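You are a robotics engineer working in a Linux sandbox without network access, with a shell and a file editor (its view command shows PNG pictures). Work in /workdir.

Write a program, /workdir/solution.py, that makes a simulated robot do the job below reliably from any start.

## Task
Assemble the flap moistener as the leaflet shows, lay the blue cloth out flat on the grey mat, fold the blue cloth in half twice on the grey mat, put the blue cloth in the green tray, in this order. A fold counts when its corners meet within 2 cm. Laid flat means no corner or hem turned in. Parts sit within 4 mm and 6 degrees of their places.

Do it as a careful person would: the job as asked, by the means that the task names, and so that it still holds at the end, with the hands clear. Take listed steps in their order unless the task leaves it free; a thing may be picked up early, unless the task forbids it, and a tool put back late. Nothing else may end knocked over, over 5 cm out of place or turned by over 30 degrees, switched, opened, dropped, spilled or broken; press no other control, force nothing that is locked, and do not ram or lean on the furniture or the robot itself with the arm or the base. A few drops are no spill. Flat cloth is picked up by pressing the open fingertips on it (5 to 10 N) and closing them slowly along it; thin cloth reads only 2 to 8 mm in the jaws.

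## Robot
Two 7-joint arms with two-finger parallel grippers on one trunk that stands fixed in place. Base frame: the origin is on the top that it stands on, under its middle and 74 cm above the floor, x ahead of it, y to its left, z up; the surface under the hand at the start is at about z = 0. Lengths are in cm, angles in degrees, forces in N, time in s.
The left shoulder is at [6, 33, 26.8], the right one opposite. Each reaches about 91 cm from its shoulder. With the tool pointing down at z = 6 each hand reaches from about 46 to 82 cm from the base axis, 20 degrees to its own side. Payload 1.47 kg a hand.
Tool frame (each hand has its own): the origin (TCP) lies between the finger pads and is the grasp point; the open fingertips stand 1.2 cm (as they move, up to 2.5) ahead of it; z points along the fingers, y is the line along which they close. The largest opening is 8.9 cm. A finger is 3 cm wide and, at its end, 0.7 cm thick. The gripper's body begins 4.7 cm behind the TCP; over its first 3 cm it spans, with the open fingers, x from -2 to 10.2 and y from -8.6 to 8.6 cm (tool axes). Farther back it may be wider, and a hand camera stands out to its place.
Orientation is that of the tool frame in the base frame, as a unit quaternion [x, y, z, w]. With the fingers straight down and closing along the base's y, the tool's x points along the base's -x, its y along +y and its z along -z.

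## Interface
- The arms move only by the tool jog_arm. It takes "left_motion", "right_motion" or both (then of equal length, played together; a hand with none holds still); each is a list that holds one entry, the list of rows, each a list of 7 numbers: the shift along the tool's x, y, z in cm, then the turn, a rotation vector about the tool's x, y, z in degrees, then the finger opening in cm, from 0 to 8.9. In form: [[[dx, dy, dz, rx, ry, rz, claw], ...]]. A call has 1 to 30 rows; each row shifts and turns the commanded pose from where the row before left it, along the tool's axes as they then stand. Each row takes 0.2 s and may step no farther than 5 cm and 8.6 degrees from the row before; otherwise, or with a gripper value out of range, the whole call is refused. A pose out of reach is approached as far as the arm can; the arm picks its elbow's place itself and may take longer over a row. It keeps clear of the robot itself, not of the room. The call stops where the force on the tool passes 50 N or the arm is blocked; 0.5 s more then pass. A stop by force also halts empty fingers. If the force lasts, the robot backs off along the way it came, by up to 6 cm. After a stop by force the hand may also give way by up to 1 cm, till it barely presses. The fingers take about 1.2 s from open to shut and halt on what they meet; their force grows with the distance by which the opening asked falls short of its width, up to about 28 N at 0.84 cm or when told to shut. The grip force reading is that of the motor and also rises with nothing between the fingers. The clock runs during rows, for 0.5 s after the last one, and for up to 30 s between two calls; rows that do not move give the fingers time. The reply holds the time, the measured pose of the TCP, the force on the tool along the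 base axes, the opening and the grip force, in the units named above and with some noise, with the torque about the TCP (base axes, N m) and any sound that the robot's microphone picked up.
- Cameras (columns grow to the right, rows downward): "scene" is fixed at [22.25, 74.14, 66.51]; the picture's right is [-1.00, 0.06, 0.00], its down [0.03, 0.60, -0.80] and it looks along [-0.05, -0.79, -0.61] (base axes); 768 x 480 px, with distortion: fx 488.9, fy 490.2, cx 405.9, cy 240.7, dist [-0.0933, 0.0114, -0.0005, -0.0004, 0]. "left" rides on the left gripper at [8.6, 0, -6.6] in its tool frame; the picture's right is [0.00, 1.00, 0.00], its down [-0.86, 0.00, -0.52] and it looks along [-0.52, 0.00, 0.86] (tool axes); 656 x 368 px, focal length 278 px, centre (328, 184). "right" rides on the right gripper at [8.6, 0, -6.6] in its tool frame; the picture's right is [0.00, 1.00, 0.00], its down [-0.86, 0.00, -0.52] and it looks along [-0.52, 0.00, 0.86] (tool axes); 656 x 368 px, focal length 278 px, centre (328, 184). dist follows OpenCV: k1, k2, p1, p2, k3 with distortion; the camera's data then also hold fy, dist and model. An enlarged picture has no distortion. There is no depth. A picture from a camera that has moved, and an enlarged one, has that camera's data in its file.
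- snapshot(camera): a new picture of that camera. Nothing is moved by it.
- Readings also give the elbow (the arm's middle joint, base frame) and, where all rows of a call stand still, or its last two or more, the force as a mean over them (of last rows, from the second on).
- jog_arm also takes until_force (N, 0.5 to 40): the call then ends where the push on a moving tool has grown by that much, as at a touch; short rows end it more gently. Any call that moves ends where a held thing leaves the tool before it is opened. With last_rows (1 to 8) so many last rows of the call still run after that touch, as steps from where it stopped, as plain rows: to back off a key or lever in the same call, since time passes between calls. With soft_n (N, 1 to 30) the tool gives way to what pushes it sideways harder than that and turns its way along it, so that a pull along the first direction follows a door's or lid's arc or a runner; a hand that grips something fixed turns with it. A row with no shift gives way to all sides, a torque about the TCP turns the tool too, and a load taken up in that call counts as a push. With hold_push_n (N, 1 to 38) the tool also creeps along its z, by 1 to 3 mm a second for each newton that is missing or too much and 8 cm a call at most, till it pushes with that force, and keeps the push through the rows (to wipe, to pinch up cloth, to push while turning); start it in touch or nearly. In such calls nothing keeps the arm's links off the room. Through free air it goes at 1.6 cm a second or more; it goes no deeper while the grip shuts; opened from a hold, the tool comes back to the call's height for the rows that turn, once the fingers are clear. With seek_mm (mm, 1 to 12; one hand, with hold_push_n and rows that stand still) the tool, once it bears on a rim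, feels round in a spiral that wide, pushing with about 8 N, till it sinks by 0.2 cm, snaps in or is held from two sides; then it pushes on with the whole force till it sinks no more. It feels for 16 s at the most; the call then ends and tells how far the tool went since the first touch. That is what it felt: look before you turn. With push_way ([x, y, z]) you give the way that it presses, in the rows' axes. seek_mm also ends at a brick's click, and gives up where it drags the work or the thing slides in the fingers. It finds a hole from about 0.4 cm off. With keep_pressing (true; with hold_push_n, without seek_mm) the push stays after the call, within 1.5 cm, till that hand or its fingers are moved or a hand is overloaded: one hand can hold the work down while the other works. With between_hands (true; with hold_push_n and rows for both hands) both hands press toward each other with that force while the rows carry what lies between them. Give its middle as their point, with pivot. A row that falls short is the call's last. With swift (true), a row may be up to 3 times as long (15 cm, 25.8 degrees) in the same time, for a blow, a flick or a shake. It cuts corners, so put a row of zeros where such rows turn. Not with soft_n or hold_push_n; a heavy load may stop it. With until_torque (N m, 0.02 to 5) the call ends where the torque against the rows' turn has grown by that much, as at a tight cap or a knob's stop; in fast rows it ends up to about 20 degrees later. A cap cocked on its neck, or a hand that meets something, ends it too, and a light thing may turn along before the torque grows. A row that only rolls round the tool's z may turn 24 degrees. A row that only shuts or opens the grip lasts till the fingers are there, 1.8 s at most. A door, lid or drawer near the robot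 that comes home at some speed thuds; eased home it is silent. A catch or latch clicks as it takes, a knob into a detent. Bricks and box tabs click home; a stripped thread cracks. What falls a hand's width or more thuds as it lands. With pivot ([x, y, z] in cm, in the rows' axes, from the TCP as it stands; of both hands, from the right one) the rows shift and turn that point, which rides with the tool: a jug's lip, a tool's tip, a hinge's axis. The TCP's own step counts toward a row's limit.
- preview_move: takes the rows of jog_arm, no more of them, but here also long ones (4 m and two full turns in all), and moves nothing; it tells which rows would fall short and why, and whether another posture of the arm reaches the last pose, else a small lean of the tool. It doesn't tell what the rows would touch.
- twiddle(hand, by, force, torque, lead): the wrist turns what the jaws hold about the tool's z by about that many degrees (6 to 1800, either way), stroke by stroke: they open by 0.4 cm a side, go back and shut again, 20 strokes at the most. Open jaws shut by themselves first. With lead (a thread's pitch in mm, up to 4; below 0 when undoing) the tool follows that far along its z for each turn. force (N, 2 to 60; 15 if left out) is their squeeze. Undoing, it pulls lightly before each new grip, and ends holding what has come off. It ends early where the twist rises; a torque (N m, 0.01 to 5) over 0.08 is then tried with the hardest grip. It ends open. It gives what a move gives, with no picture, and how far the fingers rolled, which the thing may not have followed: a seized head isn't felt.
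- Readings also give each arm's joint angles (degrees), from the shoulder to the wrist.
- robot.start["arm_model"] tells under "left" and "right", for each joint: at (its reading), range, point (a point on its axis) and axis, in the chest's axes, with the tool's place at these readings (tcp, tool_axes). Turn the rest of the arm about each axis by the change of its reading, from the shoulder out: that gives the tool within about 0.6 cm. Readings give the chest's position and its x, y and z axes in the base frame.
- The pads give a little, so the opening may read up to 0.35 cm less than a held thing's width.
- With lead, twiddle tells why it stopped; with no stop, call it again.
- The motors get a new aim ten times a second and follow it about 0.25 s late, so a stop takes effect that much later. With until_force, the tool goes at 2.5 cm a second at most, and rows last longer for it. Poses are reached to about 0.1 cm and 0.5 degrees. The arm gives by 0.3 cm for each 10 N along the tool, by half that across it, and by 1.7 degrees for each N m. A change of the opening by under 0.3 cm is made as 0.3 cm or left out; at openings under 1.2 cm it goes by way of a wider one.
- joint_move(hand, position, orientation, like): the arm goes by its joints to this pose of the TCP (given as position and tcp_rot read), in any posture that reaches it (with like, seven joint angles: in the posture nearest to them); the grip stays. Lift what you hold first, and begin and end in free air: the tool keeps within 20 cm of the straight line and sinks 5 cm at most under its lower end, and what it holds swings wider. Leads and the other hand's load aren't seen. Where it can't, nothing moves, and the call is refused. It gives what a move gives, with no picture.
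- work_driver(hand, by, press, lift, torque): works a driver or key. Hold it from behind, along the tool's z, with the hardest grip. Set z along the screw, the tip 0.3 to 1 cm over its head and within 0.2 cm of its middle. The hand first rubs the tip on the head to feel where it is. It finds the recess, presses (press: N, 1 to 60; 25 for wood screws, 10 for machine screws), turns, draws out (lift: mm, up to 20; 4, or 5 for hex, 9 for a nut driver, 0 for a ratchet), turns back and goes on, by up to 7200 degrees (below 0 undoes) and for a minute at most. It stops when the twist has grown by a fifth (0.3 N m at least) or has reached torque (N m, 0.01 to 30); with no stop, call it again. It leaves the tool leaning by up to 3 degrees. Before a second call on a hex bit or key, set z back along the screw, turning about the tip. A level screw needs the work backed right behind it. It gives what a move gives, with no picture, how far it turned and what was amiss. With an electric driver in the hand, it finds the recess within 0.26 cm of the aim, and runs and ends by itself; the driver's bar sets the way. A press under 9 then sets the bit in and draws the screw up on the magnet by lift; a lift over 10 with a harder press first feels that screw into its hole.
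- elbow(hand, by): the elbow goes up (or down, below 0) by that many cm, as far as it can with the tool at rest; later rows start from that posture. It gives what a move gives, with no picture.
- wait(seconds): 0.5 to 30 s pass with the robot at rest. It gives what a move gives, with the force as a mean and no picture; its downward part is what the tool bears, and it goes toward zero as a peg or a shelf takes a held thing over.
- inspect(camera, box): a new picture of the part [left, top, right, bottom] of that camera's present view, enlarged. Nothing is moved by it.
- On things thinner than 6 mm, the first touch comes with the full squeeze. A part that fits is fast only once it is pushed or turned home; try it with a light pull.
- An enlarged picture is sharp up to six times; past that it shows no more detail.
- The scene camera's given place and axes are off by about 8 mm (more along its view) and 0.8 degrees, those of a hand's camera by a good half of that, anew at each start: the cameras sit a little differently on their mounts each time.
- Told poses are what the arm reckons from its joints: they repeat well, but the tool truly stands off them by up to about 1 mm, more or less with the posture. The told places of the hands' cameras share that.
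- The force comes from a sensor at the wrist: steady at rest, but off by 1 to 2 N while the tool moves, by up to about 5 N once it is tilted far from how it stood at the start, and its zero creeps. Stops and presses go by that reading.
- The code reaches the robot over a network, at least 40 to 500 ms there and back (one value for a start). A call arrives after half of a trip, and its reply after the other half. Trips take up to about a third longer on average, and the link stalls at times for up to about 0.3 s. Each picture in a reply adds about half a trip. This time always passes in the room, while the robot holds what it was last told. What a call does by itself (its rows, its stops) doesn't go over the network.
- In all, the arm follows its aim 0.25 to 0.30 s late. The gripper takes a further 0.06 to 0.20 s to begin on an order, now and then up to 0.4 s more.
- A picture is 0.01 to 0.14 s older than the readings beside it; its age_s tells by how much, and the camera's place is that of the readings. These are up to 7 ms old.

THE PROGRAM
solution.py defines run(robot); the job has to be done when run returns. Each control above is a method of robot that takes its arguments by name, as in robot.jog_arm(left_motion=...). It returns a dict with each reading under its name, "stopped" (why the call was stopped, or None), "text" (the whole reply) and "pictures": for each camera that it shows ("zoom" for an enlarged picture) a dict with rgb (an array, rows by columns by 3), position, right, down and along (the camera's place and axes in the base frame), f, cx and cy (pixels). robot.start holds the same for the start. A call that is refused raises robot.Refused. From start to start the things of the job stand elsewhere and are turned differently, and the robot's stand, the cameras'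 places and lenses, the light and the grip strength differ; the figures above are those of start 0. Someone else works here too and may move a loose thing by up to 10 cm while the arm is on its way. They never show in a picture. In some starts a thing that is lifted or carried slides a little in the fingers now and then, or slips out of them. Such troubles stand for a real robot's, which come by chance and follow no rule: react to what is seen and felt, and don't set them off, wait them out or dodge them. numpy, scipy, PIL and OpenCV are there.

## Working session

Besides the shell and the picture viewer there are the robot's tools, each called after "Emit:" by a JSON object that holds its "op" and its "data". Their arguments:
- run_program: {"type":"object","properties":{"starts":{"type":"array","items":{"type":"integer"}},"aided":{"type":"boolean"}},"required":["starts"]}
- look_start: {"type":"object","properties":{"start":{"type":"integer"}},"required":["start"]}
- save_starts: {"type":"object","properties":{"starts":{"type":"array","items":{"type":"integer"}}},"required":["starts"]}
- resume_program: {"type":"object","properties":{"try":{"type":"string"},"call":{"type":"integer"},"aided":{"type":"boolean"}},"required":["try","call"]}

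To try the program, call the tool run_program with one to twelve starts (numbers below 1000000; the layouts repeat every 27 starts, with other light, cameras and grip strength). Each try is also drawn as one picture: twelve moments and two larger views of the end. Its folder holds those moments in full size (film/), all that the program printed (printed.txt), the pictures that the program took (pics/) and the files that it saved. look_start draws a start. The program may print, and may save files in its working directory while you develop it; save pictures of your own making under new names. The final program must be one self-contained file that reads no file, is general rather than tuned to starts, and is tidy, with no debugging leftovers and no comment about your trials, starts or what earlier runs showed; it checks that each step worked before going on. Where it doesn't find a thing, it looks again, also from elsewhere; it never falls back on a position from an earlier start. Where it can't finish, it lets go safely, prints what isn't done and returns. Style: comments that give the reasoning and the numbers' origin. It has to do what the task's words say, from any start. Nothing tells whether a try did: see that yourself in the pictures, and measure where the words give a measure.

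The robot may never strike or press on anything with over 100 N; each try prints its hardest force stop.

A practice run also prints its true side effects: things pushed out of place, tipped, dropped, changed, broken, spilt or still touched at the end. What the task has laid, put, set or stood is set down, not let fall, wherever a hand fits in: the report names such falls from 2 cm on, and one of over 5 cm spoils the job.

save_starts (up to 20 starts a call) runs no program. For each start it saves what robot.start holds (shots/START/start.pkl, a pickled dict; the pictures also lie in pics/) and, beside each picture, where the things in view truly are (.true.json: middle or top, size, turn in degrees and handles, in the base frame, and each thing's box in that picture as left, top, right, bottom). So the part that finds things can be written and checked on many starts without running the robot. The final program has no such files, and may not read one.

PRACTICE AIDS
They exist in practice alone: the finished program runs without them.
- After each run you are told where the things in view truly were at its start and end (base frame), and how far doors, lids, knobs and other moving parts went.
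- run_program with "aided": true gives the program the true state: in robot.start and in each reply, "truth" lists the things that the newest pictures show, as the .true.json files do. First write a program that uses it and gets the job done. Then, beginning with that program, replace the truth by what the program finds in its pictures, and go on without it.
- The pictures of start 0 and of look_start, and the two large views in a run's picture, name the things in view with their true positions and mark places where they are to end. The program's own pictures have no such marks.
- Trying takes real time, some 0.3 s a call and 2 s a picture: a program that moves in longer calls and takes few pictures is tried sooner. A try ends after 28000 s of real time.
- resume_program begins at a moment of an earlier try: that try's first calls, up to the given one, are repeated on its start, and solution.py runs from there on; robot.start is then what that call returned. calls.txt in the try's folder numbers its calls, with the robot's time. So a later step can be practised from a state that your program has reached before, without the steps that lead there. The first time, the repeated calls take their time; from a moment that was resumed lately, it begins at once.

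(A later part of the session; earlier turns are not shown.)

```bash
cd /workdir; wc -l src/*; awk 'length > 100 {print FILENAME":"FNR": "$0}' src/*.py; diff -r src_v13 src
```

```text
   139 src/a_head.py
   227 src/b_arm.py
   422 src/c_robot.py
   143 src/d_camera.py
   205 src/e_room.py
   213 src/f_cloth_see.py
   175 src/g_pair.py
   352 src/h_parts.py
   496 src/i_assemble.py
   620 src/j_cloth.py
   482 src/k_fold.py
    45 src/m_run.py
  3519 total
src/b_arm.py:220:         """The links, the gripper's body, the fingers and their load as spheres in the base frame."""
src/i_assemble.py:121:         """Where a part belongs: under the middle of its bearer's rim, which is what is seen best."""
src/i_assemble.py:170:         """Slide the foot a little if the hands cannot work at it, or if it is in the cloth's way."""
src/i_assemble.py:214:         """Slide a part that is hemmed in to where a hand has more room than `now`, if there is any."""
src/i_assemble.py:353:         """The tool's pose that has the held part level, in line with this yaw and its origin there."""
src/j_cloth.py:12: WIDEST = 8.0             # jaws that are pressed down wide open cannot open further to shed the cloth
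src/j_cloth.py:184:         """Open these hands and lift them off the cloth, on to the station `away` if one is given."""
src/j_cloth.py:301:         self.width, self.depth, self.held_in, self.twist, self.low = width, depth, held_in, twist, low
src/j_cloth.py:427:         """(score, poses, grips, how to lay) for the best of these (inside, left grip, right grip)."""
src/j_cloth.py:470:         """Take two corners, draw them taut and lay the cloth from them; False if the hands cannot."""
src/j_cloth.py:589:             self.slide(outline, outline.centre + min(shifts, key=lambda shift: np.hypot(*shift) / 8 - sum(
src/k_fold.py:385:         if share > 0.88 and misfit < 1.8 and helps and self.smooth(outline, min(0.8 + 0.15 * self.strokes, 1.2)):
src/k_fold.py:438:         """Look at the cloth and do the one thing that it needs next; True once it is in the tray."""
diff -r src_v13/b_arm.py src/b_arm.py
94c94,95
<         x, y, z = (c * x - s * z, y, s * x + c * z) if index % 2 else (c * x + s * y, c * y - s * x, z)
---
>         x, y, z = (c * x - s * z, y, s * x + c * z) if index % 2 else (c * x + s * y, c * y - s * x,
>                                                                        z)
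169c170,171
<         steps = eye + np.sin(angles) * self.twists + (1 - np.cos(angles)) * self.twists @ self.twists
---
>         steps = eye + np.sin(angles) * self.twists + (1
>                                                       - np.cos(angles)) * self.twists @ self.twists
184c186,187
<         lean, swing, elbow, roll = map(math.radians, (q[1], q[2] * self.mirror, q[3], q[6] * self.mirror))
---
>         lean, swing, elbow, roll = map(math.radians,
>                                        (q[1], q[2] * self.mirror, q[3], q[6] * self.mirror))
218c221,222
<         frames, own = self.frames(q)[:, :3], np.concatenate([self.shape, hand_shape(opening), *load])
---
>         frames, own = self.frames(q)[:,
>                                      :3], np.concatenate([self.shape, hand_shape(opening), *load])
diff -r src_v13/c_robot.py src/c_robot.py
46c46,47
<             if sum(dist(p, there) < 5 and np.vdot(r, axes) > 2.7 for there, axes in arm.halts[-10:]) > 1:
---
>             if sum(dist(p, there) < 5 and np.vdot(r, axes) > 2.7
>                    for there, axes in arm.halts[-10:]) > 1:
67c68,69
<                 *(thing.distance(flat) for name, thing in self.obstacles.items() if name not in skip)]
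---
>                 *(thing.distance(flat) for name, thing in self.obstacles.items()
>                   if name not in skip)]
363c365,366
<         steps = [3 * UP] + [at(way(angle) * 3, rise) for rise in (3, 0) for angle in range(0, 360, 45)]
---
>         steps = [3 * UP] + [at(way(angle) * 3, rise) for rise in (3, 0)
>                             for angle in range(0, 360, 45)]
diff -r src_v13/f_cloth_see.py src/f_cloth_see.py
107c107,108
<             if len(run) > 2 and 19 < dist(first.xy, last.xy) < CLOTH_SIDE + 2 and length < CLOTH_SIDE + 6:
---
>             if len(run) > 2 and 19 < dist(first.xy,
>                                           last.xy) < CLOTH_SIDE + 2 and length < CLOTH_SIDE + 6:
199,200c200,203
<             points = corner - spans[..., None] * along - (depths + slope * (spans - 4))[..., None] * out
<             rise, border = (ndimage.gaussian_filter(np.float32(values), (3, 1.8), order=(0, 1)) / step
---
>             points = corner - spans[..., None] * along - (depths + slope * (spans - 4))[...,
>                                                                                         None] * out
>             rise, border = (ndimage.gaussian_filter(np.float32(values), (3, 1.8),
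>                                                     order=(0, 1)) / step
diff -r src_v13/g_pair.py src/g_pair.py
28c28,29
<         return tuple(round(10 * float(v)) for v in (*self.tip, self.side % 360, self.opening, *self.lean))
---
>         return tuple(round(10 * float(v))
>                      for v in (*self.tip, self.side % 360, self.opening, *self.lean))
55c56,57
<         state = np.r_[self.rig.obstacles["tray"].centre, [len(a.halts) for a in self.rig.arms.values()]]
---
>         state = np.r_[self.rig.obstacles["tray"].centre,
>                       [len(a.halts) for a in self.rig.arms.values()]]
102c104,105
<             if least < floor or any(abs(fits[arm][2][6] - before[arm][2][6]) > 130 for arm in before):
---
>             if least < floor or any(abs(fits[arm][2][6] - before[arm][2][6]) > 130
>                                     for arm in before):
140c143,144
<             path += rig.line(path[-1], pose[arm], count=int(dist(path[-1][0], pose[arm][0]) / 8) + 1)
---
>             path += rig.line(path[-1], pose[arm],
>                              count=int(dist(path[-1][0], pose[arm][0]) / 8) + 1)
diff -r src_v13/i_assemble.py src/i_assemble.py
183c183,184
<         bed = Box(self.mat[:2] + along * (MAT_SIZE[0] - CLOTH_SIDE) / 2, self.mat[2], CLOTH_SIDE, CLOTH_SIDE, 1)
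---
>         bed = Box(self.mat[:2] + along * (MAT_SIZE[0] - CLOTH_SIDE) / 2, self.mat[2], CLOTH_SIDE,
>                   CLOTH_SIDE, 1)
219c220,221
<                 room = self.best_way(part, self.takings(part), self.seat_of(part), self.bearer(part).yaw)[0]
---
>                 room = self.best_way(part, self.takings(part), self.seat_of(part),
>                                      self.bearer(part).yaw)[0]
245c247,248
<             room = min(rig.best_posture(arm, p + step, r, 0, skip, other)[0] for step in (0 * UP, high, shift))
---
>             room = min(rig.best_posture(arm, p + step, r, 0, skip, other)[0]
>                        for step in (0 * UP, high, shift))
269c272,273
<             if room < -0.7 and part.p[2] < 0.5 and part is not self.roller and self.draw_out(part, room):
---
>             if room < -0.7 and part.p[2] < 0.5 and part is not self.roller and self.draw_out(part,
>                                                                                              room):
diff -r src_v13/j_cloth.py src/j_cloth.py
33c33,34
<         return cls(corner.xy + corner.inward * max(corner.cut - 1.0, 0), corner.inward, CORNER_PINCH)
---
>         return cls(corner.xy + corner.inward * max(corner.cut - 1.0, 0), corner.inward,
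>                    CORNER_PINCH)
57c58,59
<             return np.array([0, np.sign(r[:2, 1] @ self.inward) * (gap + 0.7) / 2, tip_lead(opening)])
---
>             return np.array([0, np.sign(r[:2, 1] @ self.inward) * (gap + 0.7) / 2,
>                              tip_lead(opening)])
106c108,109
<                     area, distance, size < 30 and not views, views[0].pose()[0] if views else None)))
---
>                     area, distance, size < 30 and not views, views[0].pose()[0] if views
>                     else None)))
249c252,253
<         inward = unit(unit(outline.centre - corner) + unit(edge - corner) * np.clip(cut - 1.5, 0, 2))
---
>         inward = unit(unit(outline.centre - corner)
>                       + unit(edge - corner) * np.clip(cut - 1.5, 0, 2))
261c265,266
<         aside = np.clip(-0.38 ** 2 * outline.area * np.radians(swing) / (dist(goal, middle) + 1), -8, 8)
---
>         aside = np.clip(-0.38 ** 2 * outline.area * np.radians(swing) / (dist(goal, middle) + 1),
>                         -8, 8)
267c272,273
<                 Spot(middle + (goal - middle) * s + way(heading(lead) + swing * s) * np.hypot(*lead) * share,
---
>                 Spot(middle + (goal - middle) * s
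>                      + way(heading(lead) + swing * s) * np.hypot(*lead) * share,
369c375,376
<         return [self.abreast(end - toward * back, across, span - 0.4 * share, z, cameras, twist * share)
---
>         return [self.abreast(end - toward * back, across, span - 0.4 * share, z, cameras,
>                              twist * share)
385c392,393
<                 self.abreast((middle + goal) / 2, across + swing / 2, span, max(left[2], 26), cameras),
---
>                 self.abreast((middle + goal) / 2, across + swing / 2, span, max(left[2], 26),
>                              cameras),
426,427c434,437
<                     holds = {arm: (at(grips[arm].hold(), 0), side) for arm, side in zip(self.arms, sides)}
<                     score, poses, how = self.best_bed(drape, beds, holds, span, inside, down, best[0])
---
>                     holds = {arm: (at(grips[arm].hold(), 0), side)
>                              for arm, side in zip(self.arms, sides)}
>                     score, poses, how = self.best_bed(drape, beds, holds, span, inside, down,
>                                                       best[0])
497,498c507,510
<                 lines.append((abs(v) / 25 + abs(u) / 50 + abs(slant) / 80 + dist(tip[:2], start) / 100
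<                               - (self.ease(start + 3 * onward) + self.ease(end)) / 3, start, onward))
---
>                 lines.append((abs(v) / 25 + abs(u) / 50 + abs(slant) / 80
>                               + dist(tip[:2], start) / 100
>                               - (self.ease(start + 3 * onward) + self.ease(end)) / 3, start,
>                               onward))
544c556,557
<         high = [arm for arm in busy if arm.opening > HOLDING and arm.claw == 0 and arm.tips()[2] > 6]
---
>         high = [arm for arm in busy if arm.opening > HOLDING and arm.claw == 0
>                 and arm.tips()[2] > 6]
573c586,587
<         shifts = [bed[1] - outline.centre for bed in self.beds(SQUARE) if dist(bed[1], outline.centre) > 4]
---
>         shifts = [bed[1] - outline.centre for bed in self.beds(SQUARE)
>                   if dist(bed[1], outline.centre) > 4]
diff -r src_v13/k_fold.py src/k_fold.py
68c68,69
<             hems = [((a + b) / 2 - middle) @ along for a, b in (quad[[k, k - 1]], quad[[k - 2, k - 3]])]
---
>             hems = [((a + b) / 2 - middle) @ along
>                     for a, b in (quad[[k, k - 1]], quad[[k - 2, k - 3]])]
110c111,112
<                     if self.planner.plan([{arm: spot} for spot in spots[7:10]], floor + cost)[1]), 5)
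---
>                     if self.planner.plan([{arm: spot} for spot in spots[7:10]], floor + cost)[1]),
>                                           5)
117c119,120
<             order, grips = np.argsort(quad @ out), [self.grip_at(quad, k, out, crease) for k in range(4)]
---
>             order, grips = np.argsort(quad @ out), [self.grip_at(quad, k, out, crease)
>                                                     for k in range(4)]
119c122,123
<             folded = np.array([(corner + quad[goals.get(k, k)]) / 2 for k, corner in enumerate(quad)])
---
>             folded = np.array([(corner + quad[goals.get(k, k)]) / 2
>                                for k, corner in enumerate(quad)])
134c138,139
<                         best = (score - cost, poses, dict(zip(self.arms, (grips[k] for k in held))), out)
---
>                         best = (score - cost, poses, dict(zip(self.arms, (grips[k] for k in held))),
>                                 out)
148c153,154
<             straight = np.linspace(gate, tray.centre[:2] + onward * (CLOTH_SIDE / 4 - grip.depth + 1), 7)
---
>             straight = np.linspace(gate,
>                                    tray.centre[:2] + onward * (CLOTH_SIDE / 4 - grip.depth + 1), 7)
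151c157,158
<                        for veer, first, last in itertools.product(range(-60, 61, 20), (8, 20, 32), (3, 12, 22))
---
>                        for veer, first,
>                        last in itertools.product(range(-60, 61, 20), (8, 20, 32), (3, 12, 22))
161c168,169
<         sides = (np.linspace(0, grip.depth - CLOTH_SIDE / 2, 3)[:, None] + np.array([1j, -1j]) * CLOTH_SIDE / 4)
---
>         sides = (np.linspace(0, grip.depth - CLOTH_SIDE / 2, 3)[:, None]
>                  + np.array([1j, -1j]) * CLOTH_SIDE / 4)
181c189,190
<         grip = Grip(quad[np.argsort(quad @ ways[1])[:2]].mean(axis=0) - 0.3 * ways[0], ways[1], CARRY_PINCH)
---
>         grip = Grip(quad[np.argsort(quad @ ways[1])[:2]].mean(axis=0) - 0.3 * ways[0], ways[1],
>                     CARRY_PINCH)
224c233,234
<                 options.append((3 * self.off_mat(place) + dist(middle, now) / 100 + max(1.5 - room, 0) / 3
---
>                 options.append((3 * self.off_mat(place) + dist(middle, now) / 100
>                                 + max(1.5 - room, 0) / 3
250,251c260,263
<             (4 * self.off_mat(place) + 0.3 * (self.overhang(place) > -1) + dist(place.mean(axis=0), goal) / 40
<              + abs(wrap(heading(new[0]) - heading(ways[0]), 180)) / 300, place.mean(axis=0), heading(-new[0]))
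---
>             (4 * self.off_mat(place) + 0.3 * (self.overhang(place) > -1)
>              + dist(place.mean(axis=0), goal) / 40
>              + abs(wrap(heading(new[0]) - heading(ways[0]), 180)) / 300, place.mean(axis=0),
>              heading(-new[0]))
278c290,291
<         return np.sum((view.sample(navy(view), pixels[None])[0] > CLOTH_BLUE) & view.shows(pixels)) > 1
---
>         return np.sum((view.sample(navy(view),
>                                    pixels[None])[0] > CLOTH_BLUE) & view.shows(pixels)) > 1
447c460,461
<         better = self.site(self.ways, outline.centre, enough if self.was_on_mat and plan[0] else -6.0)
---
>         better = self.site(self.ways, outline.centre, enough if self.was_on_mat and plan[0]
>                            else -6.0)
diff -r src_v13/m_run.py src/m_run.py
13c13,14
<         views = views + [rig.look_down(Box(mat[:2] + 15 * way(bearing), 0, 20, 20, 0).corners()[::2], 50)]
---
>         views = views + [rig.look_down(Box(mat[:2] + 15 * way(bearing), 0, 20, 20,
>                                            0).corners()[::2], 50)]
```

```bash
cd /workdir; cat src/k_fold.py
```

```text
# ---------------------------------------------------------------------------------------------
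# Folding the cloth
# ---------------------------------------------------------------------------------------------

# The more layers a pinch is to take, the more cloth it needs to get the undermost off the mat.
PAIR_PINCH = (5.8, 3.9, 0.19)    # two corners that lie on each other
CREASE_PINCH = (4.2, 2.8, 0.3)   # along a crease
CARRY_PINCH = (4.4, 3.0, 0.22)   # across two creases, one within the other
FOUR_LAYERS = (0.295, 0.85)      # what the jaws read on those; on the outer one alone, 0.2 to 0.27
# A square that is drawn by the middle of an edge turns like a trailer of this length: the distance
# from there to its centre of percussion.
TRAILER = 12.0
MEETING = 1.95                   # the task's 2 cm between the corners
PATIENCE = 1750.0                # seconds on the robot's clock after which it gives up
ROUND = 450.0                    # about as long as it takes to spread and fold the cloth anew
AMPLE = 1.3                      # a plan with this score needs no bettering


def size_after(ways):
    """The cloth's extent after these folds: along the first one's direction, and across it."""
    return CLOTH_SIDE / np.array([1 + (len(ways) > 0), 1 + (len(ways) > 1)])


def turned(vectors, angle):
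    return [way(heading(vector) + angle) for vector in vectors]


class Folder(Spreader):
    """Folds the flat cloth twice and puts it in the tray.

    For the first fold both hands lift it by its middle line and lay it down again, so that
    the halves hang level by themselves. For the second they take one end over to the other.
    `ways` are the directions of the folds made so far; the four corners end in the direction of
    their sum.
    """

    # A held corner's way over to the opposite one, as shares of the length, of the height that a
    # taut cloth would allow and of the tilt. Staying under that height spares the lower half.
    ARC = ((0.11, 0.4, 0), (0.22, 0.68, 0.15), (0.48, 0.92, 0.4), (0.72, 0.75, 0.7),
           (0.92, 0.3, 0.95), (1, 0, 1))
    # Tilted outward by 35 degrees at the end, the jaws lay the pinched tip down pointing the
    # right way. Where there is no room for that, they tilt less or askew: (cost, outward, aside).
    TILTS = sorted(((35 - tilt) / 35 + abs(aside) / 80, tilt, aside)
                   for tilt in (35, 23, 12, 0) for aside in (0, 14, -14, 28, -28))

    def __init__(self, rig, mat, centre):
        super().__init__(rig, mat, centre)
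        self.half_beds, self.neat = [], False
        self.begin([])

    def begin(self, ways):
        """Note that the cloth has these folds now, and that nothing has been done to it since."""
        self.ways, self.strokes, self.slides, self.cut = ways, 0, 0, 0.0
        self.draws, self.was_on_mat, self.passed = 0, False, False

    # ---- plans ----

    def plan_halving(self, quad, floor):
        """(score, poses, grips, how to lay) for lifting the flat cloth by a middle line.

        If it lies a little askew, the lines that halve the angles of its diagonals serve best.
        The corners that were last held curl when they hang. On the leading half, which comes to
        lie beneath, they would stub on the mat and turn under; so they had better trail.
        """
        middle, options = quad.mean(axis=0), []
        for k in range(4):
            along = unit(unit(quad[k] - middle) + unit(quad[k - 1] - middle))
            hems = [((a + b) / 2 - middle) @ along
                    for a, b in (quad[[k, k - 1]], quad[[k - 2, k - 3]])]
            options.append((self.held_hem @ left_of(along),
                            Ridge(middle + along * (hems[0] - 2), left_of(along)),
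                            Ridge(middle + along * (hems[1] + 2), left_of(along))))
        span = min(dist(left.xy, right.xy) for _, left, right in options)
        return self.best_lift(HALF, self.half_beds, options, round(span, 1), floor)

    def grip_at(self, quad, index, out, crease):
        """The grip on a corner of the halved cloth, which is to be folded toward `out`.

        What has been pinched stays a little curled, so it is laid a little beyond its place.
        """
        corner, middle = quad[index], quad.mean(axis=0)
        edges = [unit(quad[k % 4] - corner) for k in (index + 1, index - 1)]
        if (corner - middle) @ crease < 0:
            return Grip(corner, unit(sum(edges)), PAIR_PINCH, beyond=0.4)
        # At the crease the jaws close along it. The hands are 11 cm apart: this one leans away.
        along, across = sorted(edges, key=lambda edge: -abs(edge @ out))
        return Grip(corner + across * 1.8, along, CREASE_PINCH, crease * 18, beyond=0.1)

    def arc(self, grip, goal, side, tilt):
        """The spots of a hand that lays one corner on another, lets go and backs off."""
        out, low = -goal.inward, 2.0
        end = goal.xy + out * grip.beyond
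        lean = grip.lean + tilt @ np.array([out, left_of(out)])
        swing, radius = wrap(heading(out) - heading(grip.inward)), dist(grip.xy, end) / 2
        spots = [Spot(grip.xy + (end - grip.xy) * share, low + height * (radius - low),
                      side + swing * share, 0, grip.lean + (lean - grip.lean) * part, share == 1)
                 for share, height, part in self.ARC]
        back = from_rotvec(at(left_of(lean), 0)) @ UP * 3
        return [*grip.spots(side), *spots, Spot(end, low - 0.4, side + swing, 1.5, lean, True),
                Spot(end + back[:2], low + back[2], side + swing, 1.5, lean, True),
                Spot(end + back[:2], 9, side + swing, 1.5, lean / 2)]

    def arcs(self, arm, grip, goal, floor):
        """(cost, spots) of the best few arcs on which this hand could take that corner over."""
        found = []
        for side in grip.sides:
            if self.planner.plan([{arm: grip.spots(side)[1]}], floor)[1]:
                arcs = ((cost, self.arc(grip, goal, side, tilt)) for cost, *tilt in self.TILTS)
                found += itertools.islice((
                    (cost, spots) for cost, spots in arcs
                    if self.planner.plan([{arm: spot} for spot in spots[7:10]], floor + cost)[1]),
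                                          5)
        return found

    def plan_fold(self, quad, crease, floor):
        """(score, poses, grips, direction) of the best second fold."""
        best = (floor, None, None, None)
        for out in [out for out in normals_of(quad) if abs(out @ crease) < 0.5]:
            order, grips = np.argsort(quad @ out), [self.grip_at(quad, k, out, crease)
                                                    for k in range(4)]
            goals = {held: next(k for k in order[2:] if (k - held) % 2) for held in order[:2]}
            folded = np.array([(corner + quad[goals.get(k, k)]) / 2
                               for k, corner in enumerate(quad)])
            astray = 6 * self.off_mat(folded)
            for held in (order[:2], order[1::-1]) if best[0] + astray < AMPLE else ():
                choices = []
                for arm, k in zip(self.arms, held):
                    choices.append(self.arcs(arm, grips[k], grips[goals[k]], best[0] + astray)
                                   if all(choices) else [])
                for (a, left), (b, right) in sorted(itertools.product(*choices),
                                                    key=lambda pair: pair[0][0] + pair[1][0]):
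                    cost = astray + max(a, b) + min(a, b) / 2
                    spots = [dict(zip(self.arms, both)) for both in zip(left, right)]
                    if self.planner.plan(spots[7:8], best[0] + cost + 0.05)[1] is None:
                        continue
                    score, poses = self.planner.plan(spots, best[0] + cost + 0.05)
                    if poses is not None and self.planner.passable(poses):
                        best = (score - cost, poses, dict(zip(self.arms, (grips[k] for k in held))),
                                out)
        return best

    def tracks(self, grip):
        """(cost, points, the cloth's headings, whether it is barred) of the ways to the tray.

        They curve to a gate before one of its sides and go straight in from there. The cloth
        follows the hand like a trailer.
        """
        tray, s = self.rig.obstacles["tray"], np.linspace(0, 1, 17)[:, None]
        bezier = np.hstack([(1 - s) ** 3, 3 * s * (1 - s) ** 2, 3 * s ** 2 * (1 - s), s ** 3])
        tracks, facing = [], heading(-grip.inward)
        for onward in map(way, heading(tray.axes[:, 0]) + np.arange(0, 360, 90)):
            gate = tray.centre[:2] - onward * (tray.half[0] + 7)
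            straight = np.linspace(gate,
                                   tray.centre[:2] + onward * (CLOTH_SIDE / 4 - grip.depth + 1), 7)
            tracks += [np.vstack([bezier @ [grip.xy, grip.xy + way(facing + veer) * first,
                                            gate - onward * last, gate], straight[1:]])
                       for veer, first,
                       last in itertools.product(range(-60, 61, 20), (8, 20, 32), (3, 12, 22))
                       if onward @ unit(tray.centre[:2] - grip.xy) > -0.3]
        tracks = np.array(tracks)
        steps = np.diff(tracks @ (1, 1j), axis=1)
        headings, lags = [np.full(len(tracks), np.exp(1j * np.radians(facing)))], []
        for step in steps.T:
            lags.append(np.angle(step / headings[-1]))
            headings.append(headings[-1] * np.exp(1j * np.sin(lags[-1]) * abs(step) / TRAILER))
        headings, lag = np.transpose(headings), np.degrees(np.abs(lags).max(axis=0))
        # Points along its sides, from the hand; both as complex numbers.
        sides = (np.linspace(0, grip.depth - CLOTH_SIDE / 2, 3)[:, None]
                 + np.array([1j, -1j]) * CLOTH_SIDE / 4)
        cover = ((tracks @ (1, 1j))[..., None] + headings[..., None] * sides.ravel())[:, 1:]
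        cover = np.stack([cover.real, cover.imag, np.full(cover.shape, 0.5)], axis=-1)
        # The chock is so low that the cloth slides over it.
        room = np.minimum(self.rig.free(cover, ("tray", "chock")).min(axis=1),
                          self.rig.free(cover[:, :16], ("chock",)).min(axis=1) + 2)
        askew = np.degrees(np.abs(lags[-1]))
        costs = ((lag / 60) ** 2 / 2 + askew / 30 + np.abs(steps).sum(axis=1) / 400
                 + np.where(room < 0.3, 1.2, np.maximum(3 - room, 0) / 3))
        return [(costs[k], tracks[k], np.degrees(np.angle(headings[k])), room[k] < 0.3)
                for k in np.argsort(costs) if lag[k] < 70 and askew[k] < 15]

    def plan_carry(self, quad, ways, floor):
        """(score, poses, grips) for one hand to draw the folded cloth into the tray.

        Hung up, its layers would fan out. So it is held by the middle of the second crease, which
        takes all four along alike, and only that edge is lifted, just enough to clear the rim.
        It is hung up only if the moistener, 7.3 cm high, bars every way.
        """
        best = (floor, None, None)
        grip = Grip(quad[np.argsort(quad @ ways[1])[:2]].mean(axis=0) - 0.3 * ways[0], ways[1],
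                    CARRY_PINCH)
        for arm, side in itertools.product(self.arms, grip.sides):
            taking = [*grip.spots(side), Spot(grip.xy, 1.5, side)]
            if self.planner.plan([{arm: spot} for spot in taking], best[0] + 0.15)[1] is None:
                continue
            for cost, points, headings, barred in self.tracks(grip)[:16]:
                if 2.0 - cost < best[0] + 0.15:
                    break
                left = np.cumsum(np.linalg.norm(np.diff(points, axis=0), axis=1)[::-1])[::-1]
                heights = np.minimum(1.5 + 1.3 * (left[0] - np.r_[left, 0]), np.interp(
                    [*left, 0], (0, 3, 9, 14, 22, 30),
                    (1.0, 3.5, 9, 12.5, 17, 20) if barred else (1.0, 2.0, 3.5, 5.5, 5.5, 2.4)))
                spots = [{arm: Spot(points[k], heights[k], side + headings[k] - headings[0])}
                         for k in (2, 4, 6, 8, 10, 12, 14, 16, 18, 20, 21, 22)]
                if self.planner.plan(spots[::-1], best[0] + cost + 0.15)[1] is not None:
                    score, poses = self.planner.plan([{arm: spot} for spot in taking] + spots,
                                                     best[0] + cost + 0.15)
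                    if poses is not None and self.planner.passable(poses):
                        best = (score - cost, poses, {arm: grip})
        return best

    def plan_next(self, quad, ways, floor):
        if len(ways) == 2:
            return self.plan_carry(quad, ways, floor)
        return self.plan_fold(quad, -ways[0], floor) if ways else self.plan_halving(quad, floor)

    def off_mat(self, quad):
        """The share of a rectangle that does not lie on the mat."""
        local = (cover_of(quad, 24) - self.mat[:2]) @ turn(UP, self.mat[2])[:2, :2]
        return float(np.mean((np.abs(local) > np.divide(MAT_SIZE, 2)).any(axis=1)))

    def places(self, ways, now):
        """(cost, corners, ways) of the places on and round the mat that have room for the cloth.

        The flat cloth cannot be turned by much, so it has to keep in line with the mat.
        """
        options, step = [], 4 if len(ways) == 2 else 2
        for u, v, angle in itertools.product(range(-20, 21, step), range(-12, 21, step),
                                             range(0, 360, 45) if ways else (-15, 0, 15)):
            middle, toward = self.on_mat(u, v), self.mat[2] + angle
            place = rectangle_at(middle, way(toward), *size_after(ways))
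            swing, room = wrap(toward - heading(ways[0])) if ways else 0, self.room_for(place)
            if room > -0.3:
                options.append((3 * self.off_mat(place) + dist(middle, now) / 100
                                + max(1.5 - room, 0) / 3
                                + (abs(swing) / 300 if ways else abs(angle) / 50),
                                place, turned(ways, swing)))
        return sorted(options, key=lambda option: option[0])

    def site(self, ways, now, floor=-6.0):
        """(corners, ways) at the place that best suits the next step; None if none beats `floor`.

        Where the robot stands close to the mat, the part that is to be lifted may have to
        overhang it.
        """
        best = (floor, None)
        for cost, place, new_ways in self.places(ways, now):
            least = max(best[0] + cost + 0.15, -2.5)
            if least > AMPLE or cost > 2.2:
                break
            score, poses = self.plan_next(place, new_ways, least)[:2]
            if poses is not None:
                best = (score - cost, (place, new_ways))
        return best[1]

    def lay_out_plans(self):
        """Choose where the halved cloth is to be laid, and from that where the flat one is."""
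        site = self.site([way(0)], self.mat[:2])
        goal, ways = (site[0].mean(axis=0), site[1]) if site else (self.mat[:2], [way(self.mat[2])])
        self.half_beds = sorted((
            (4 * self.off_mat(place) + 0.3 * (self.overhang(place) > -1)
             + dist(place.mean(axis=0), goal) / 40
             + abs(wrap(heading(new[0]) - heading(ways[0]), 180)) / 300, place.mean(axis=0),
             heading(-new[0]))
            for _, place, new in self.places(ways, goal)), key=lambda bed: bed[0])[:150]
        site = self.site([], self.mat[:2])
        self.home = site[0].mean(axis=0) if site else self.mat[:2]

    # ---- moves ----

    def halve(self, outline, poses, grips, how):
        """Both hands lift the flat cloth by its middle line and lay it down with that ahead."""
        self.pinch(grips, poses, outline)
        self.begin([])
        self.lead(poses[2:4], 2.0)
        self.begin([-way(how[1][2])])
        self.lay(poses[4:], how[1])

    def mirrored(self, poses, grips, out):
        """The stations over the arc, shifted so that what was pinched off its planned place
        lands mirrored in the fold."""
        misses = {arm: arm.tips()[:2] - grip.xy for arm, grip in grips.items()}
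        return [{arm: (p + at(misses[arm] - 2 * share * (misses[arm] @ out) * out, 0), r, claw)
                 for arm, (p, r, claw) in pose.items()}
                for pose, share in zip(poses[2:], [share for share, _, _ in self.ARC] + [1] * 3)]

    def left_behind(self, arm, grip):
        """Whether a layer still lies where this hand has just lifted a corner from."""
        view = self.masked(self.rig.look(arm))
        pixels = view.project(np.array([at(grip.xy - grip.inward * s, 0.15) for s in (1, 1.5, 2)]))
        return np.sum((view.sample(navy(view),
                                   pixels[None])[0] > CLOTH_BLUE) & view.shows(pixels)) > 1

    def take_up(self, outline, poses, grips, stations, missed):
        """Pinch the cloth and lift it to the first of the stations(), which are returned.

        As long as the deepest grip has missed() a layer, that is set down and pinched anew.
        """
        self.pinch(grips, poses, outline)
        arm = max(grips, key=lambda arm: grips[arm].depth)
        for wider in (0.5, 1.0, None):
            lying, onward = {arm: (arm.aim_p + 0.5 * UP, arm.aim_r, 0) for arm in grips}, stations()
            self.lead(onward[:1], 2.0)
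            if not missed(arm, grips[arm]):
                return onward
            self.lead([lying], 2.0)
            if wider:
                self.gather(arm, grips[arm], poses[1][arm], [wider])
        raise Trouble("the lower layers do not come up")

    def fold(self, outline, poses, grips, out):
        """Both hands take one end of the halved cloth and lay it on the other."""
        rig, quad = self.rig, outline.quad()
        arc = self.take_up(outline, poses, grips, lambda: self.mirrored(poses, grips, out),
                           self.left_behind)
        self.begin([*self.ways, out])
        self.centre = quad.mean(axis=0) + out * np.ptp(quad @ out) / 4
        self.lead(arc[1:-3], 2.0)
        # The jaws open only a little, and slowly, so that they do not flick the corners.
        rig.jog({arm: rig.line((arm.aim_p, arm.aim_r, 0), pose, count=4) + [pose] * 2
                 for arm, pose in arc[-3].items()})
        for arm in self.arms:
            arm.busy = False
        rig.move_both(arc[-2:-1], 1.0)
        rig.move_both(arc[-1:])

    def carry(self, outline, poses, grips):
        """One hand draws the folded cloth over the top and into the tray."""
        (arm, grip), = grips.items()
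        self.take_up(outline, poses, grips, lambda: poses[2:],
                     lambda *_: not FOUR_LAYERS[0] < arm.opening < FOUR_LAYERS[1])
        side = side_of(arm.r)
        try:
            self.lead(poses[3:], 2.0)
        finally:
            # Should it slip on the way, it lies there as it was folded.
            self.ways = turned(self.ways, side_of(arm.r) - side)
            self.centre = arm.tips()[:2] + self.ways[1] * (CLOTH_SIDE / 4 - grip.depth)
            self.slides = self.draws = 0
        self.release([arm])

    def bring(self, outline, place, ways):
        """Slide the cloth to this place; the first time, to the nearest one wholly on the mat."""
        if not self.was_on_mat:
            place, ways = next((option[1:] for option in self.places(ways, place.mean(axis=0))
                                if self.overhang(option[1]) < -0.7), (place, ways))
        swing = (wrap(heading(ways[0]) - heading(self.ways[0])) if ways else
                 wrap(heading(normals_of(place)[0]) - heading(normals_of(outline.quad())[0]), 90))
        self.slides += 1
        self.slide(outline, place.mean(axis=0), swing)
        self.ways = ways

    # ---- checks ----

    def misfit(self, outline):
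        """By how much the outline's worst side differs from that of the cloth as it should lie."""
        quad = outline.quad()
        first = self.ways[0] if self.ways else normals_of(quad)[0]
        edges = np.roll(quad, -1, axis=0) - quad
        wanted = [size_after(self.ways)[int(abs(unit(edge) @ first) < 0.7)] for edge in edges]
        return float(np.abs(sides_of(quad) - wanted).max())

    def scatter(self, outline, top):
        """How far apart the four corners of the twice folded cloth are, at a guess.

        The uppermost one and those in the outline show. As for hidden ones, one part is shorter
        by what the other is too long, unless the second fold is merely askew. That tells only
        as long as no slide or pinch has let the crease bulge.
        """
        quad = outline.quad()
        seen = [top] + [outline.loop[np.argmax(outline.loop @ (np.array(shares) @ self.ways))]
                        for shares in ((1, 0.4), (1, 1), (0.4, 1))]
        corner = np.argmax(quad @ sum(self.ways))
        edges = quad[corner] - quad[[corner - 1, corner - 3]]
        excess = (edges @ np.transpose(self.ways)).max(axis=0) - CLOTH_SIDE / 2
        return max(cdist(seen, seen).max(), *excess * (1.4, 2.1) * (not self.passed))

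    def flatten(self, outline):
        """One step toward lying flat; False if it does."""
        cut, before = -min(map(outline.depth, outline.quad())), self.cut
        share, misfit = outline.area / CLOTH_SIDE ** 2, self.misfit(outline)
        # A flat corner shows up to 0.6 short, and one with an old crease in it a little more.
        # The strokes go on while they help.
        helps = self.strokes < 2 or (self.strokes < 5 and (cut < before - 0.25 or cut < 1.45))
        self.cut = cut
        if share > 0.88 and misfit < 1.8 and helps and self.smooth(outline, min(0.8 + 0.15 * self.strokes, 1.2)):
            self.strokes += 1
        elif share < 0.93 or misfit > 1.55 or cut > 1.2:
            self.begin([])
            self.open_out(outline, np.zeros(2))
        else:
            return False
        return True

    def mend_half(self, outline):
        """Open the halved cloth out again if its halves do not match; False if they do."""
        share, cut = outline.area / CLOTH_SIDE ** 2 * 2, -min(map(outline.depth, outline.quad()))
        if share > 0.93 and self.misfit(outline) < 1.45 and cut < 2.2:
            return False
        loose = self.ways[0]
        self.begin([])
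        self.open_out(outline, loose)
        return True

    def mend_quarter(self, outline, level):
        """One step toward corners that meet, if need be by opening it out again; False if they do.

        The fold leaves the uppermost corner curled, and the carrying may draw that layer back.
        """
        quad, loose = outline.quad(), sum(self.ways)
        corner, inward = max(quad, key=lambda corner: corner @ loose), -unit(loose)
        if abs(outline.area / CLOTH_SIDE ** 2 * 4 - 1.05) > 0.2 or self.misfit(outline) > 2.6:
            self.begin_anew(outline)
            return True
        self.strokes += 1
        if self.strokes == 1 and self.stroke(corner, inward, 7.5):
            return True
        top = top_corner(self.view, corner, self.ways, level)
        self.neat = (self.scatter(outline, top) < MEETING and self.misfit(outline) < 1.8
                     and not is_ruffled(self.view, quad, level))
        if self.draws < 2 - self.neat and 1.2 < dist(top, corner) < 4.2:
            self.draws += 1
            if self.draw(top + 3.5 * inward, unit(corner - top) * 2):
                return True
        # With no time left for another round, a doubtful fold is better than none.
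        self.passed = self.neat or self.rig.time > PATIENCE - ROUND
        if not self.passed:
            self.begin_anew(outline, [Grip(corner, inward, TOP_PINCH)])
        return not self.passed

    def begin_anew(self, outline, first=()):
        """Pull the cloth open by one of its own corners; by the grips `first`, if it can."""
        loose = sum(self.ways, np.zeros(2))
        self.begin([])
        self.widest, self.stuck, self.trails = 0.0, 0, 0
        self.trail(outline, 0, loose, first)

    def step(self):
        """Look at the cloth and do the one thing that it needs next; True once it is in the tray."""
        folds, tray = len(self.ways), self.rig.obstacles["tray"]
        level = (0.2, 0.4, 0.7)[folds] + 0.4 * (tray.inside(self.centre[None]).min() > 0)
        outline = self.look((34, 29.9, 22)[folds], level)
        quad = outline.quad()
        self.ways = [max(normals_of(quad), key=lambda normal: normal @ old) for old in self.ways]
        if (self.mend_quarter(outline, level) if folds == 2 else
                self.mend_half(outline) if folds else self.flatten(outline)):
            return False
        self.was_on_mat |= self.overhang(quad) < (0.3 if self.slides < 2 else 1.5)
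        if folds == 2 and self.was_on_mat:
            tray = find_tray(self.rig, [])
            self.planner.refresh()
            if tray.inside(quad).min() > 0.7:
                return True
            if tray.inside(outline.centre[None]).min() > 0 and self.slides < 3:
                self.slides += 1
                self.slide(outline, tray.centre[:2], 0)
                return False
        score, *plan = self.plan_next(quad, self.ways, -2.5)
        # A slide has to be worth its while, and more so each time.
        enough = score - 3 * self.off_mat(quad) * (folds < 2) + 0.4 * (1 + self.slides) ** 2
        better = self.site(self.ways, outline.centre, enough if self.was_on_mat and plan[0]
                           else -6.0)
        if better is not None:
            self.bring(outline, *better)
        elif plan[0] is None:
            self.begin_anew(outline)
        else:
            (self.halve, self.fold, self.carry)[folds](outline, *plan)
        return False

    def put_away(self):
        """Work until the cloth lies folded in the tray; False if its corners may not meet."""
        self.planner.refresh()
        self.lay_out_plans()
        # Once it is folded, the little that is left is done even after time.
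        while self.rig.time < PATIENCE + 70 * len(self.ways):
            try:
                if self.step():
                    return self.neat
            except Trouble as trouble:
                print(f"cloth: {trouble}; looking again")
                self.put_down()
        raise Trouble("the cloth is not folded in the tray")
```

```bash
cd /workdir; sed -n 86,98p src/b_arm.py; echo ...; sed -n 164,227p src/b_arm.py; echo; echo ----; sed -n 98,112p src/f_cloth_see.py; echo ...; sed -n 186,213p src/f_cloth_see.py; echo ----; sed -n 118,124p src/i_assemble.py; sed -n 168,226p src/i_assemble.py; sed -n 262,280p src/i_assemble.py; sed -n 350,356p src/i_assemble.py; echo ----; cat src/m_run.py
```

```text
    return np.vstack([np.c_[spin, -spin @ point], np.zeros(4)])


def seen_from_link(vector, angles):
    """A vector in the axes of the link that follows these joints (radians; about z, y, z, ...)."""
    x, y, z = vector
    for index, angle in enumerate(angles):
        s, c = math.sin(angle), math.cos(angle)
        x, y, z = (c * x - s * z, y, s * x + c * z) if index % 2 else (c * x + s * y, c * y - s * x,
                                                                       z)
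    return x, y, z


...
        corner = np.clip((low + high - size) / 2, 0, self.frame - size)
        return [int(v) for v in (*corner, *(corner + size))]

    def frames(self, q):
        """Each link's motion from the stretched posture, the base's first; then the tool's pose."""
        angles, eye = np.radians(q)[:, None, None], np.eye(4)
        steps = eye + np.sin(angles) * self.twists + (1
                                                      - np.cos(angles)) * self.twists @ self.twists
        steps[-1] = steps[-1] @ self.tool
        return np.array(list(itertools.accumulate(steps, np.matmul, initial=eye)))

    def pose(self, q):
        tool = self.frames(q)[-1]
        return tool[:3, 3].copy(), tool[:3, :3]

    def follow(self, p, r, q):
        """Joint angles near q for this pose, with joint 3 (the elbow's swing) kept; or None.

        Joint 7 sets where the wrist is, and that sets joints 1 to 4. So joint 7 is turned, by
        the secant method, until the axis of joint 6 stands square to the forearm.
        """
        rows, stem = r.tolist(), (p - self.shoulder - HAND.real * r[:, 2]).tolist()
        lean, swing, elbow, roll = map(math.radians,
                                       (q[1], q[2] * self.mirror, q[3], q[6] * self.mirror))
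        span = UPPER_ARM + FOREARM * cmath.rect(1, elbow)
        behind = -span.imag * math.cos(swing) * math.cos(lean) - span.real * math.sin(lean)
        step, before = 0.05, None
        for _ in range(14):
            s, c = math.sin(roll), math.cos(roll)
            wrist = [v + HAND.imag * (c * x - s * y) for v, (x, y, _) in zip(stem, rows)]
            joints = reach(*wrist, swing, behind)
            if joints is None:
                return None
            x, y, skew = seen_from_link([-s * x - c * y for x, y, _ in rows], joints)
            if abs(skew) < 1e-4:
                break
            if before is not None:
                step = max(-0.5, min(0.5, step * skew / (before - skew + 1e-12)))
            roll, before = roll + step, skew
        else:
            return None
        turning = math.atan2(-x, y)
        x, _, z = seen_from_link([row[2] for row in rows], (*joints, turning))
        found = [math.degrees(angle) * (1 if index % 2 else self.mirror)
                 for index, angle in enumerate((*joints, turning, math.atan2(x, z), roll))]
        found[0] = q[0] + wrap(found[0] - q[0])
        inside = all(low < angle < high for angle, (low, high) in zip(found, self.limits))
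        return np.array(found) if inside else None

    def posture(self, p, r, swing=0.0):
        """The elbow-up posture for this pose, or None. Joint 7 is 0 with the camera outward."""
        outward = heading(p[:2] - HAND.real * r[:2, 2] - self.base)
        roll = max(-165, min(165, self.mirror * wrap(outward - side_of(r))))
        return self.follow(p, r, [self.mirror * outward - swing, 0, swing, 110, 0, 70, roll])

    def spheres(self, q, opening, load=()):
        """The links, the gripper's body, the fingers and their load as spheres in the base frame."""
        frames, own = self.frames(q)[:,
                                     :3], np.concatenate([self.shape, hand_shape(opening), *load])
        count, centres = len(self.shape), own.copy()
        centres[:, 3] = 1
        own[:count, :3] = np.einsum("nij,nj->ni", frames[self.link_of], centres[:count])
        own[count:, :3] = centres[count:] @ frames[-1].T
        return own

----
    def depth(self, xy):
        return depth_in(self.loop, xy)

    def hems(self):
        """(doubt, corner, corner) for each stretch of the outline that may be a whole hem."""
        found = []
        for first, last in itertools.permutations(self.corners, 2):
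            run = np.vstack([first.xy, self.run(first.index, last.index)[22:-22], last.xy])
            length = np.linalg.norm(np.diff(run, axis=0), axis=1).sum()
            if len(run) > 2 and 19 < dist(first.xy,
                                          last.xy) < CLOTH_SIDE + 2 and length < CLOTH_SIDE + 6:
                found.append((max(abs(length - CLOTH_SIDE) - 0.6, 0) / 4 + bulge(run) / 6
                              + (first.oddness() + last.oddness()) / 2
                              + (first.cut + last.cut) / 10, first, last))
        return sorted(found, key=lambda hem: hem[0])
...
    return np.percentile(ndimage.gaussian_gradient_magnitude(light, 3), 98) / 0.05 > 0.29


def top_corner(view, corner, ways, level):
    """The uppermost layer's corner, near that corner of the outline to which both `ways` point.

    Each layer shades the one below, so its edge is a line across which the brightness rises
    inward. The innermost line that stands out of the weave's grain is the uppermost layer's.
    """
    step, slopes, lines = 0.05, np.arange(-0.35, 0.36, 0.05), []
    depths, spans = np.arange(-1.5, 7, step), np.arange(1.5, 6.5, 0.1)[:, None]
    for out, along in (ways, ways[::-1]):
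        edges = []
        for slope in slopes:
            points = corner - spans[..., None] * along - (depths + slope * (spans - 4))[...,
                                                                                        None] * out
            rise, border = (ndimage.gaussian_filter(np.float32(values), (3, 1.8),
                                                    order=(0, 1)) / step
                            for values in brightness_at(view, points, level))
            edges.append(np.maximum(np.percentile(rise, 30, axis=0), border.mean(axis=0) / 8))
        strength = np.max(edges, axis=0)
        least = min(0.06 + 1.6 * np.median(np.abs(rise[:, depths > 2])), strength.max())
        peaks = (strength == ndimage.maximum_filter1d(strength, 11)) & (strength >= least)
        inmost = np.flatnonzero(peaks)[-1]
        slope = slopes[np.argmax(edges, axis=0)[inmost]]
        lines.append((depths[inmost] - 4 * slope, slope))
    (a, s), (b, t) = lines
    return corner - np.linalg.solve([[1, -s], [-t, 1]], [a, b]) @ ways
----
        self.note()

    def seat_of(self, part):
        """Where a part belongs: under the middle of its bearer's rim, which is what is seen best."""
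        bearer = self.bearer(part)
        return at(bearer.p + bearer.r[:, 2] * bearer.size[2], bearer.p[2] + part.seat)


    def make_room(self):
        """Slide the foot a little if the hands cannot work at it, or if it is in the cloth's way."""
        foot, rest = self.foot, self.parts[1:]
        takings = {part: self.takings(part) for part in rest}
        limits = {part: min(max(takings[part].values())[0], 1.3) for part in rest}

        def lack(xy):
            """How much less room the hands have at a foot there than they have anyway."""
            return max(limits[part] - self.best_way(
                part, takings[part], at(xy, part.seat + (part is not self.well)), foot.yaw)[0]
                for part in rest)

        # The flat cloth may need the end of the mat that is farthest from the mast.
        along = way(self.mat[2]) * np.sign(way(self.mat[2]) @ self.mat[:2])
        bed = Box(self.mat[:2] + along * (MAT_SIZE[0] - CLOTH_SIDE) / 2, self.mat[2], CLOTH_SIDE,
                  CLOTH_SIDE, 1)

        # And the folded one, 14 cm wide, is drawn from the mat to the tray.
        across = left_of(unit(self.rig.obstacles["tray"].centre[:2] - self.mat[:2]))

        def crowding(xy):
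            return (max(12 - bed.distance(at(xy, 0.5)[None])[0], 0) / 6
                    + max(12 - abs((xy[:2] - self.mat[:2]) @ across), 0) / 10)

        for _ in range(3):
            now = max(lack(foot.p), 0) + crowding(foot.p)
            if now < 0.5:
                return
            slides = []
            for wall, aside in itertools.product(range(0, 360, 90), (0, 25, -25)):
                for length in (3, 6, 9, 13):
                    end = foot.p[:2] + length * way(foot.yaw + wall + aside)
                    lane = self.lane(foot, end)
                    if lane < 0:
                        break
                    cost = (max(lack(end), 0) + length / 30 + abs(aside) / 100 + max(1.3 - lane, 0)
                            + max(crowding(end), (25 - dist(end, self.mat[:2])) / 6))
                    # The foot is heavy, so the fingertips draw it by a wall of its pocket.
                    slides.append((cost, end, way(foot.yaw + wall) * (1.9 if wall % 180 else 3.3)))
            if not any(cost < now and self.slide(foot, end, offset)
                       for cost, end, offset in sorted(slides, key=lambda slide: slide[0])[:6]):
                return
            self.hunt_base()

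    def draw_out(self, part, now):
        """Slide a part that is hemmed in to where a hand has more room than `now`, if there is any."""
        lying, ends = part.p, []
        for bearing, length in itertools.product(range(0, 360, 30), (4, 8)):
            end = lying[:2] + length * way(bearing)
            if self.lane(part, end) > 0.8:
                part.p = at(end, lying[2])
                room = self.best_way(part, self.takings(part), self.seat_of(part),
                                     self.bearer(part).yaw)[0]
                ends.append((min(room, 1.5) - length / 20, end))
                part.p = lying
        return any(room > now + 0.7 and self.slide(part, end)
                   for room, end in sorted(ends, key=lambda end: -end[0])[:4])

        return True

    # ---- taking and placing ----

    def take(self, part):
        """Pick a part up; returns the arm and its pitch."""
        rig = self.rig
        for _ in range(4):
            room, arm, side, pitch = self.best_way(part, self.takings(part), self.seat_of(part),
                                                   self.bearer(part).yaw)
            if room < -0.7 and part.p[2] < 0.5 and part is not self.roller and self.draw_out(part,
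                                                                                             room):
                self.find(part)
                continue
            if room < -1.5:
                raise Trouble(f"no hand can take the {part.name} to its place")
            p, r = grasp_pose(part, part.p, side, pitch)
            self.tried.append((part, arm, round(side / 45) % 8))
            rig.travel(arm, p + HOVER * UP, r, part.width + part.spare)
        self.follow_hand(arm, part)

    def aim(self, arm, part, origin, yaw):
        """The tool's pose that has the held part level, in line with this yaw and its origin there."""
        along = part.r[:, 0]
        if part.round:
            along = np.cross(np.cross(part.r[:, 2], arm.r[:, 1]), part.r[:, 2])
----


# ---------------------------------------------------------------------------------------------
# The job
# ---------------------------------------------------------------------------------------------

def find_heap(rig, mat, views):
    """The box round the crumpled cloth, as the survey shows it or else as closer views do."""
    for bearing in range(0, 360, 90):
        heap = patch(views, navy, 0.9, 3.3, 70)
        if heap is not None:
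            return heap
        views = views + [rig.look_down(Box(mat[:2] + 15 * way(bearing), 0, 20, 20,
                                           0).corners()[::2], 50)]
    raise Trouble("the cloth is not to be seen")


def hands_clear(rig):
    """Set down whatever is still held, and lift both hands well off the things."""
    for arm in rig.arms.values():
        if arm.busy:
            with contextlib.suppress(Trouble):
                rig.move(arm, at(arm.aim_p, min(arm.aim_p[2], 3)), step=0.5, until_force=4)
            rig.jog({arm: [(arm.aim_p, arm.aim_r, min(arm.opening + 2, FULL_OPEN))]})
        arm.busy = False
        rig.withdraw(arm, 15.0)


def run(robot):
    rig = Rig(robot)
    undone = ["assemble the flap moistener", "lay the cloth flat, fold it and put it in the tray"]
    try:
        mat, views = survey(rig)
        find_tray(rig, views)
        assembly = Assembly(rig, mat, views)
        rig.obstacles["cloth"] = find_heap(rig, mat, views)
        assembly.build()
        undone.pop(0)
        neat = Folder(rig, mat, rig.obstacles.pop("cloth").centre).put_away()
        undone = [] if neat else ["make sure that the cloth's corners meet within 2 cm"]
    except Exception as fault:      # whatever it is, the hands have to let go safely
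        print(f"Giving up: {fault}.")
    with contextlib.suppress(Trouble, robot.Refused):
        hands_clear(rig)
    print("Not done: " + "; ".join(undone) + "." if undone else "Done.")
```

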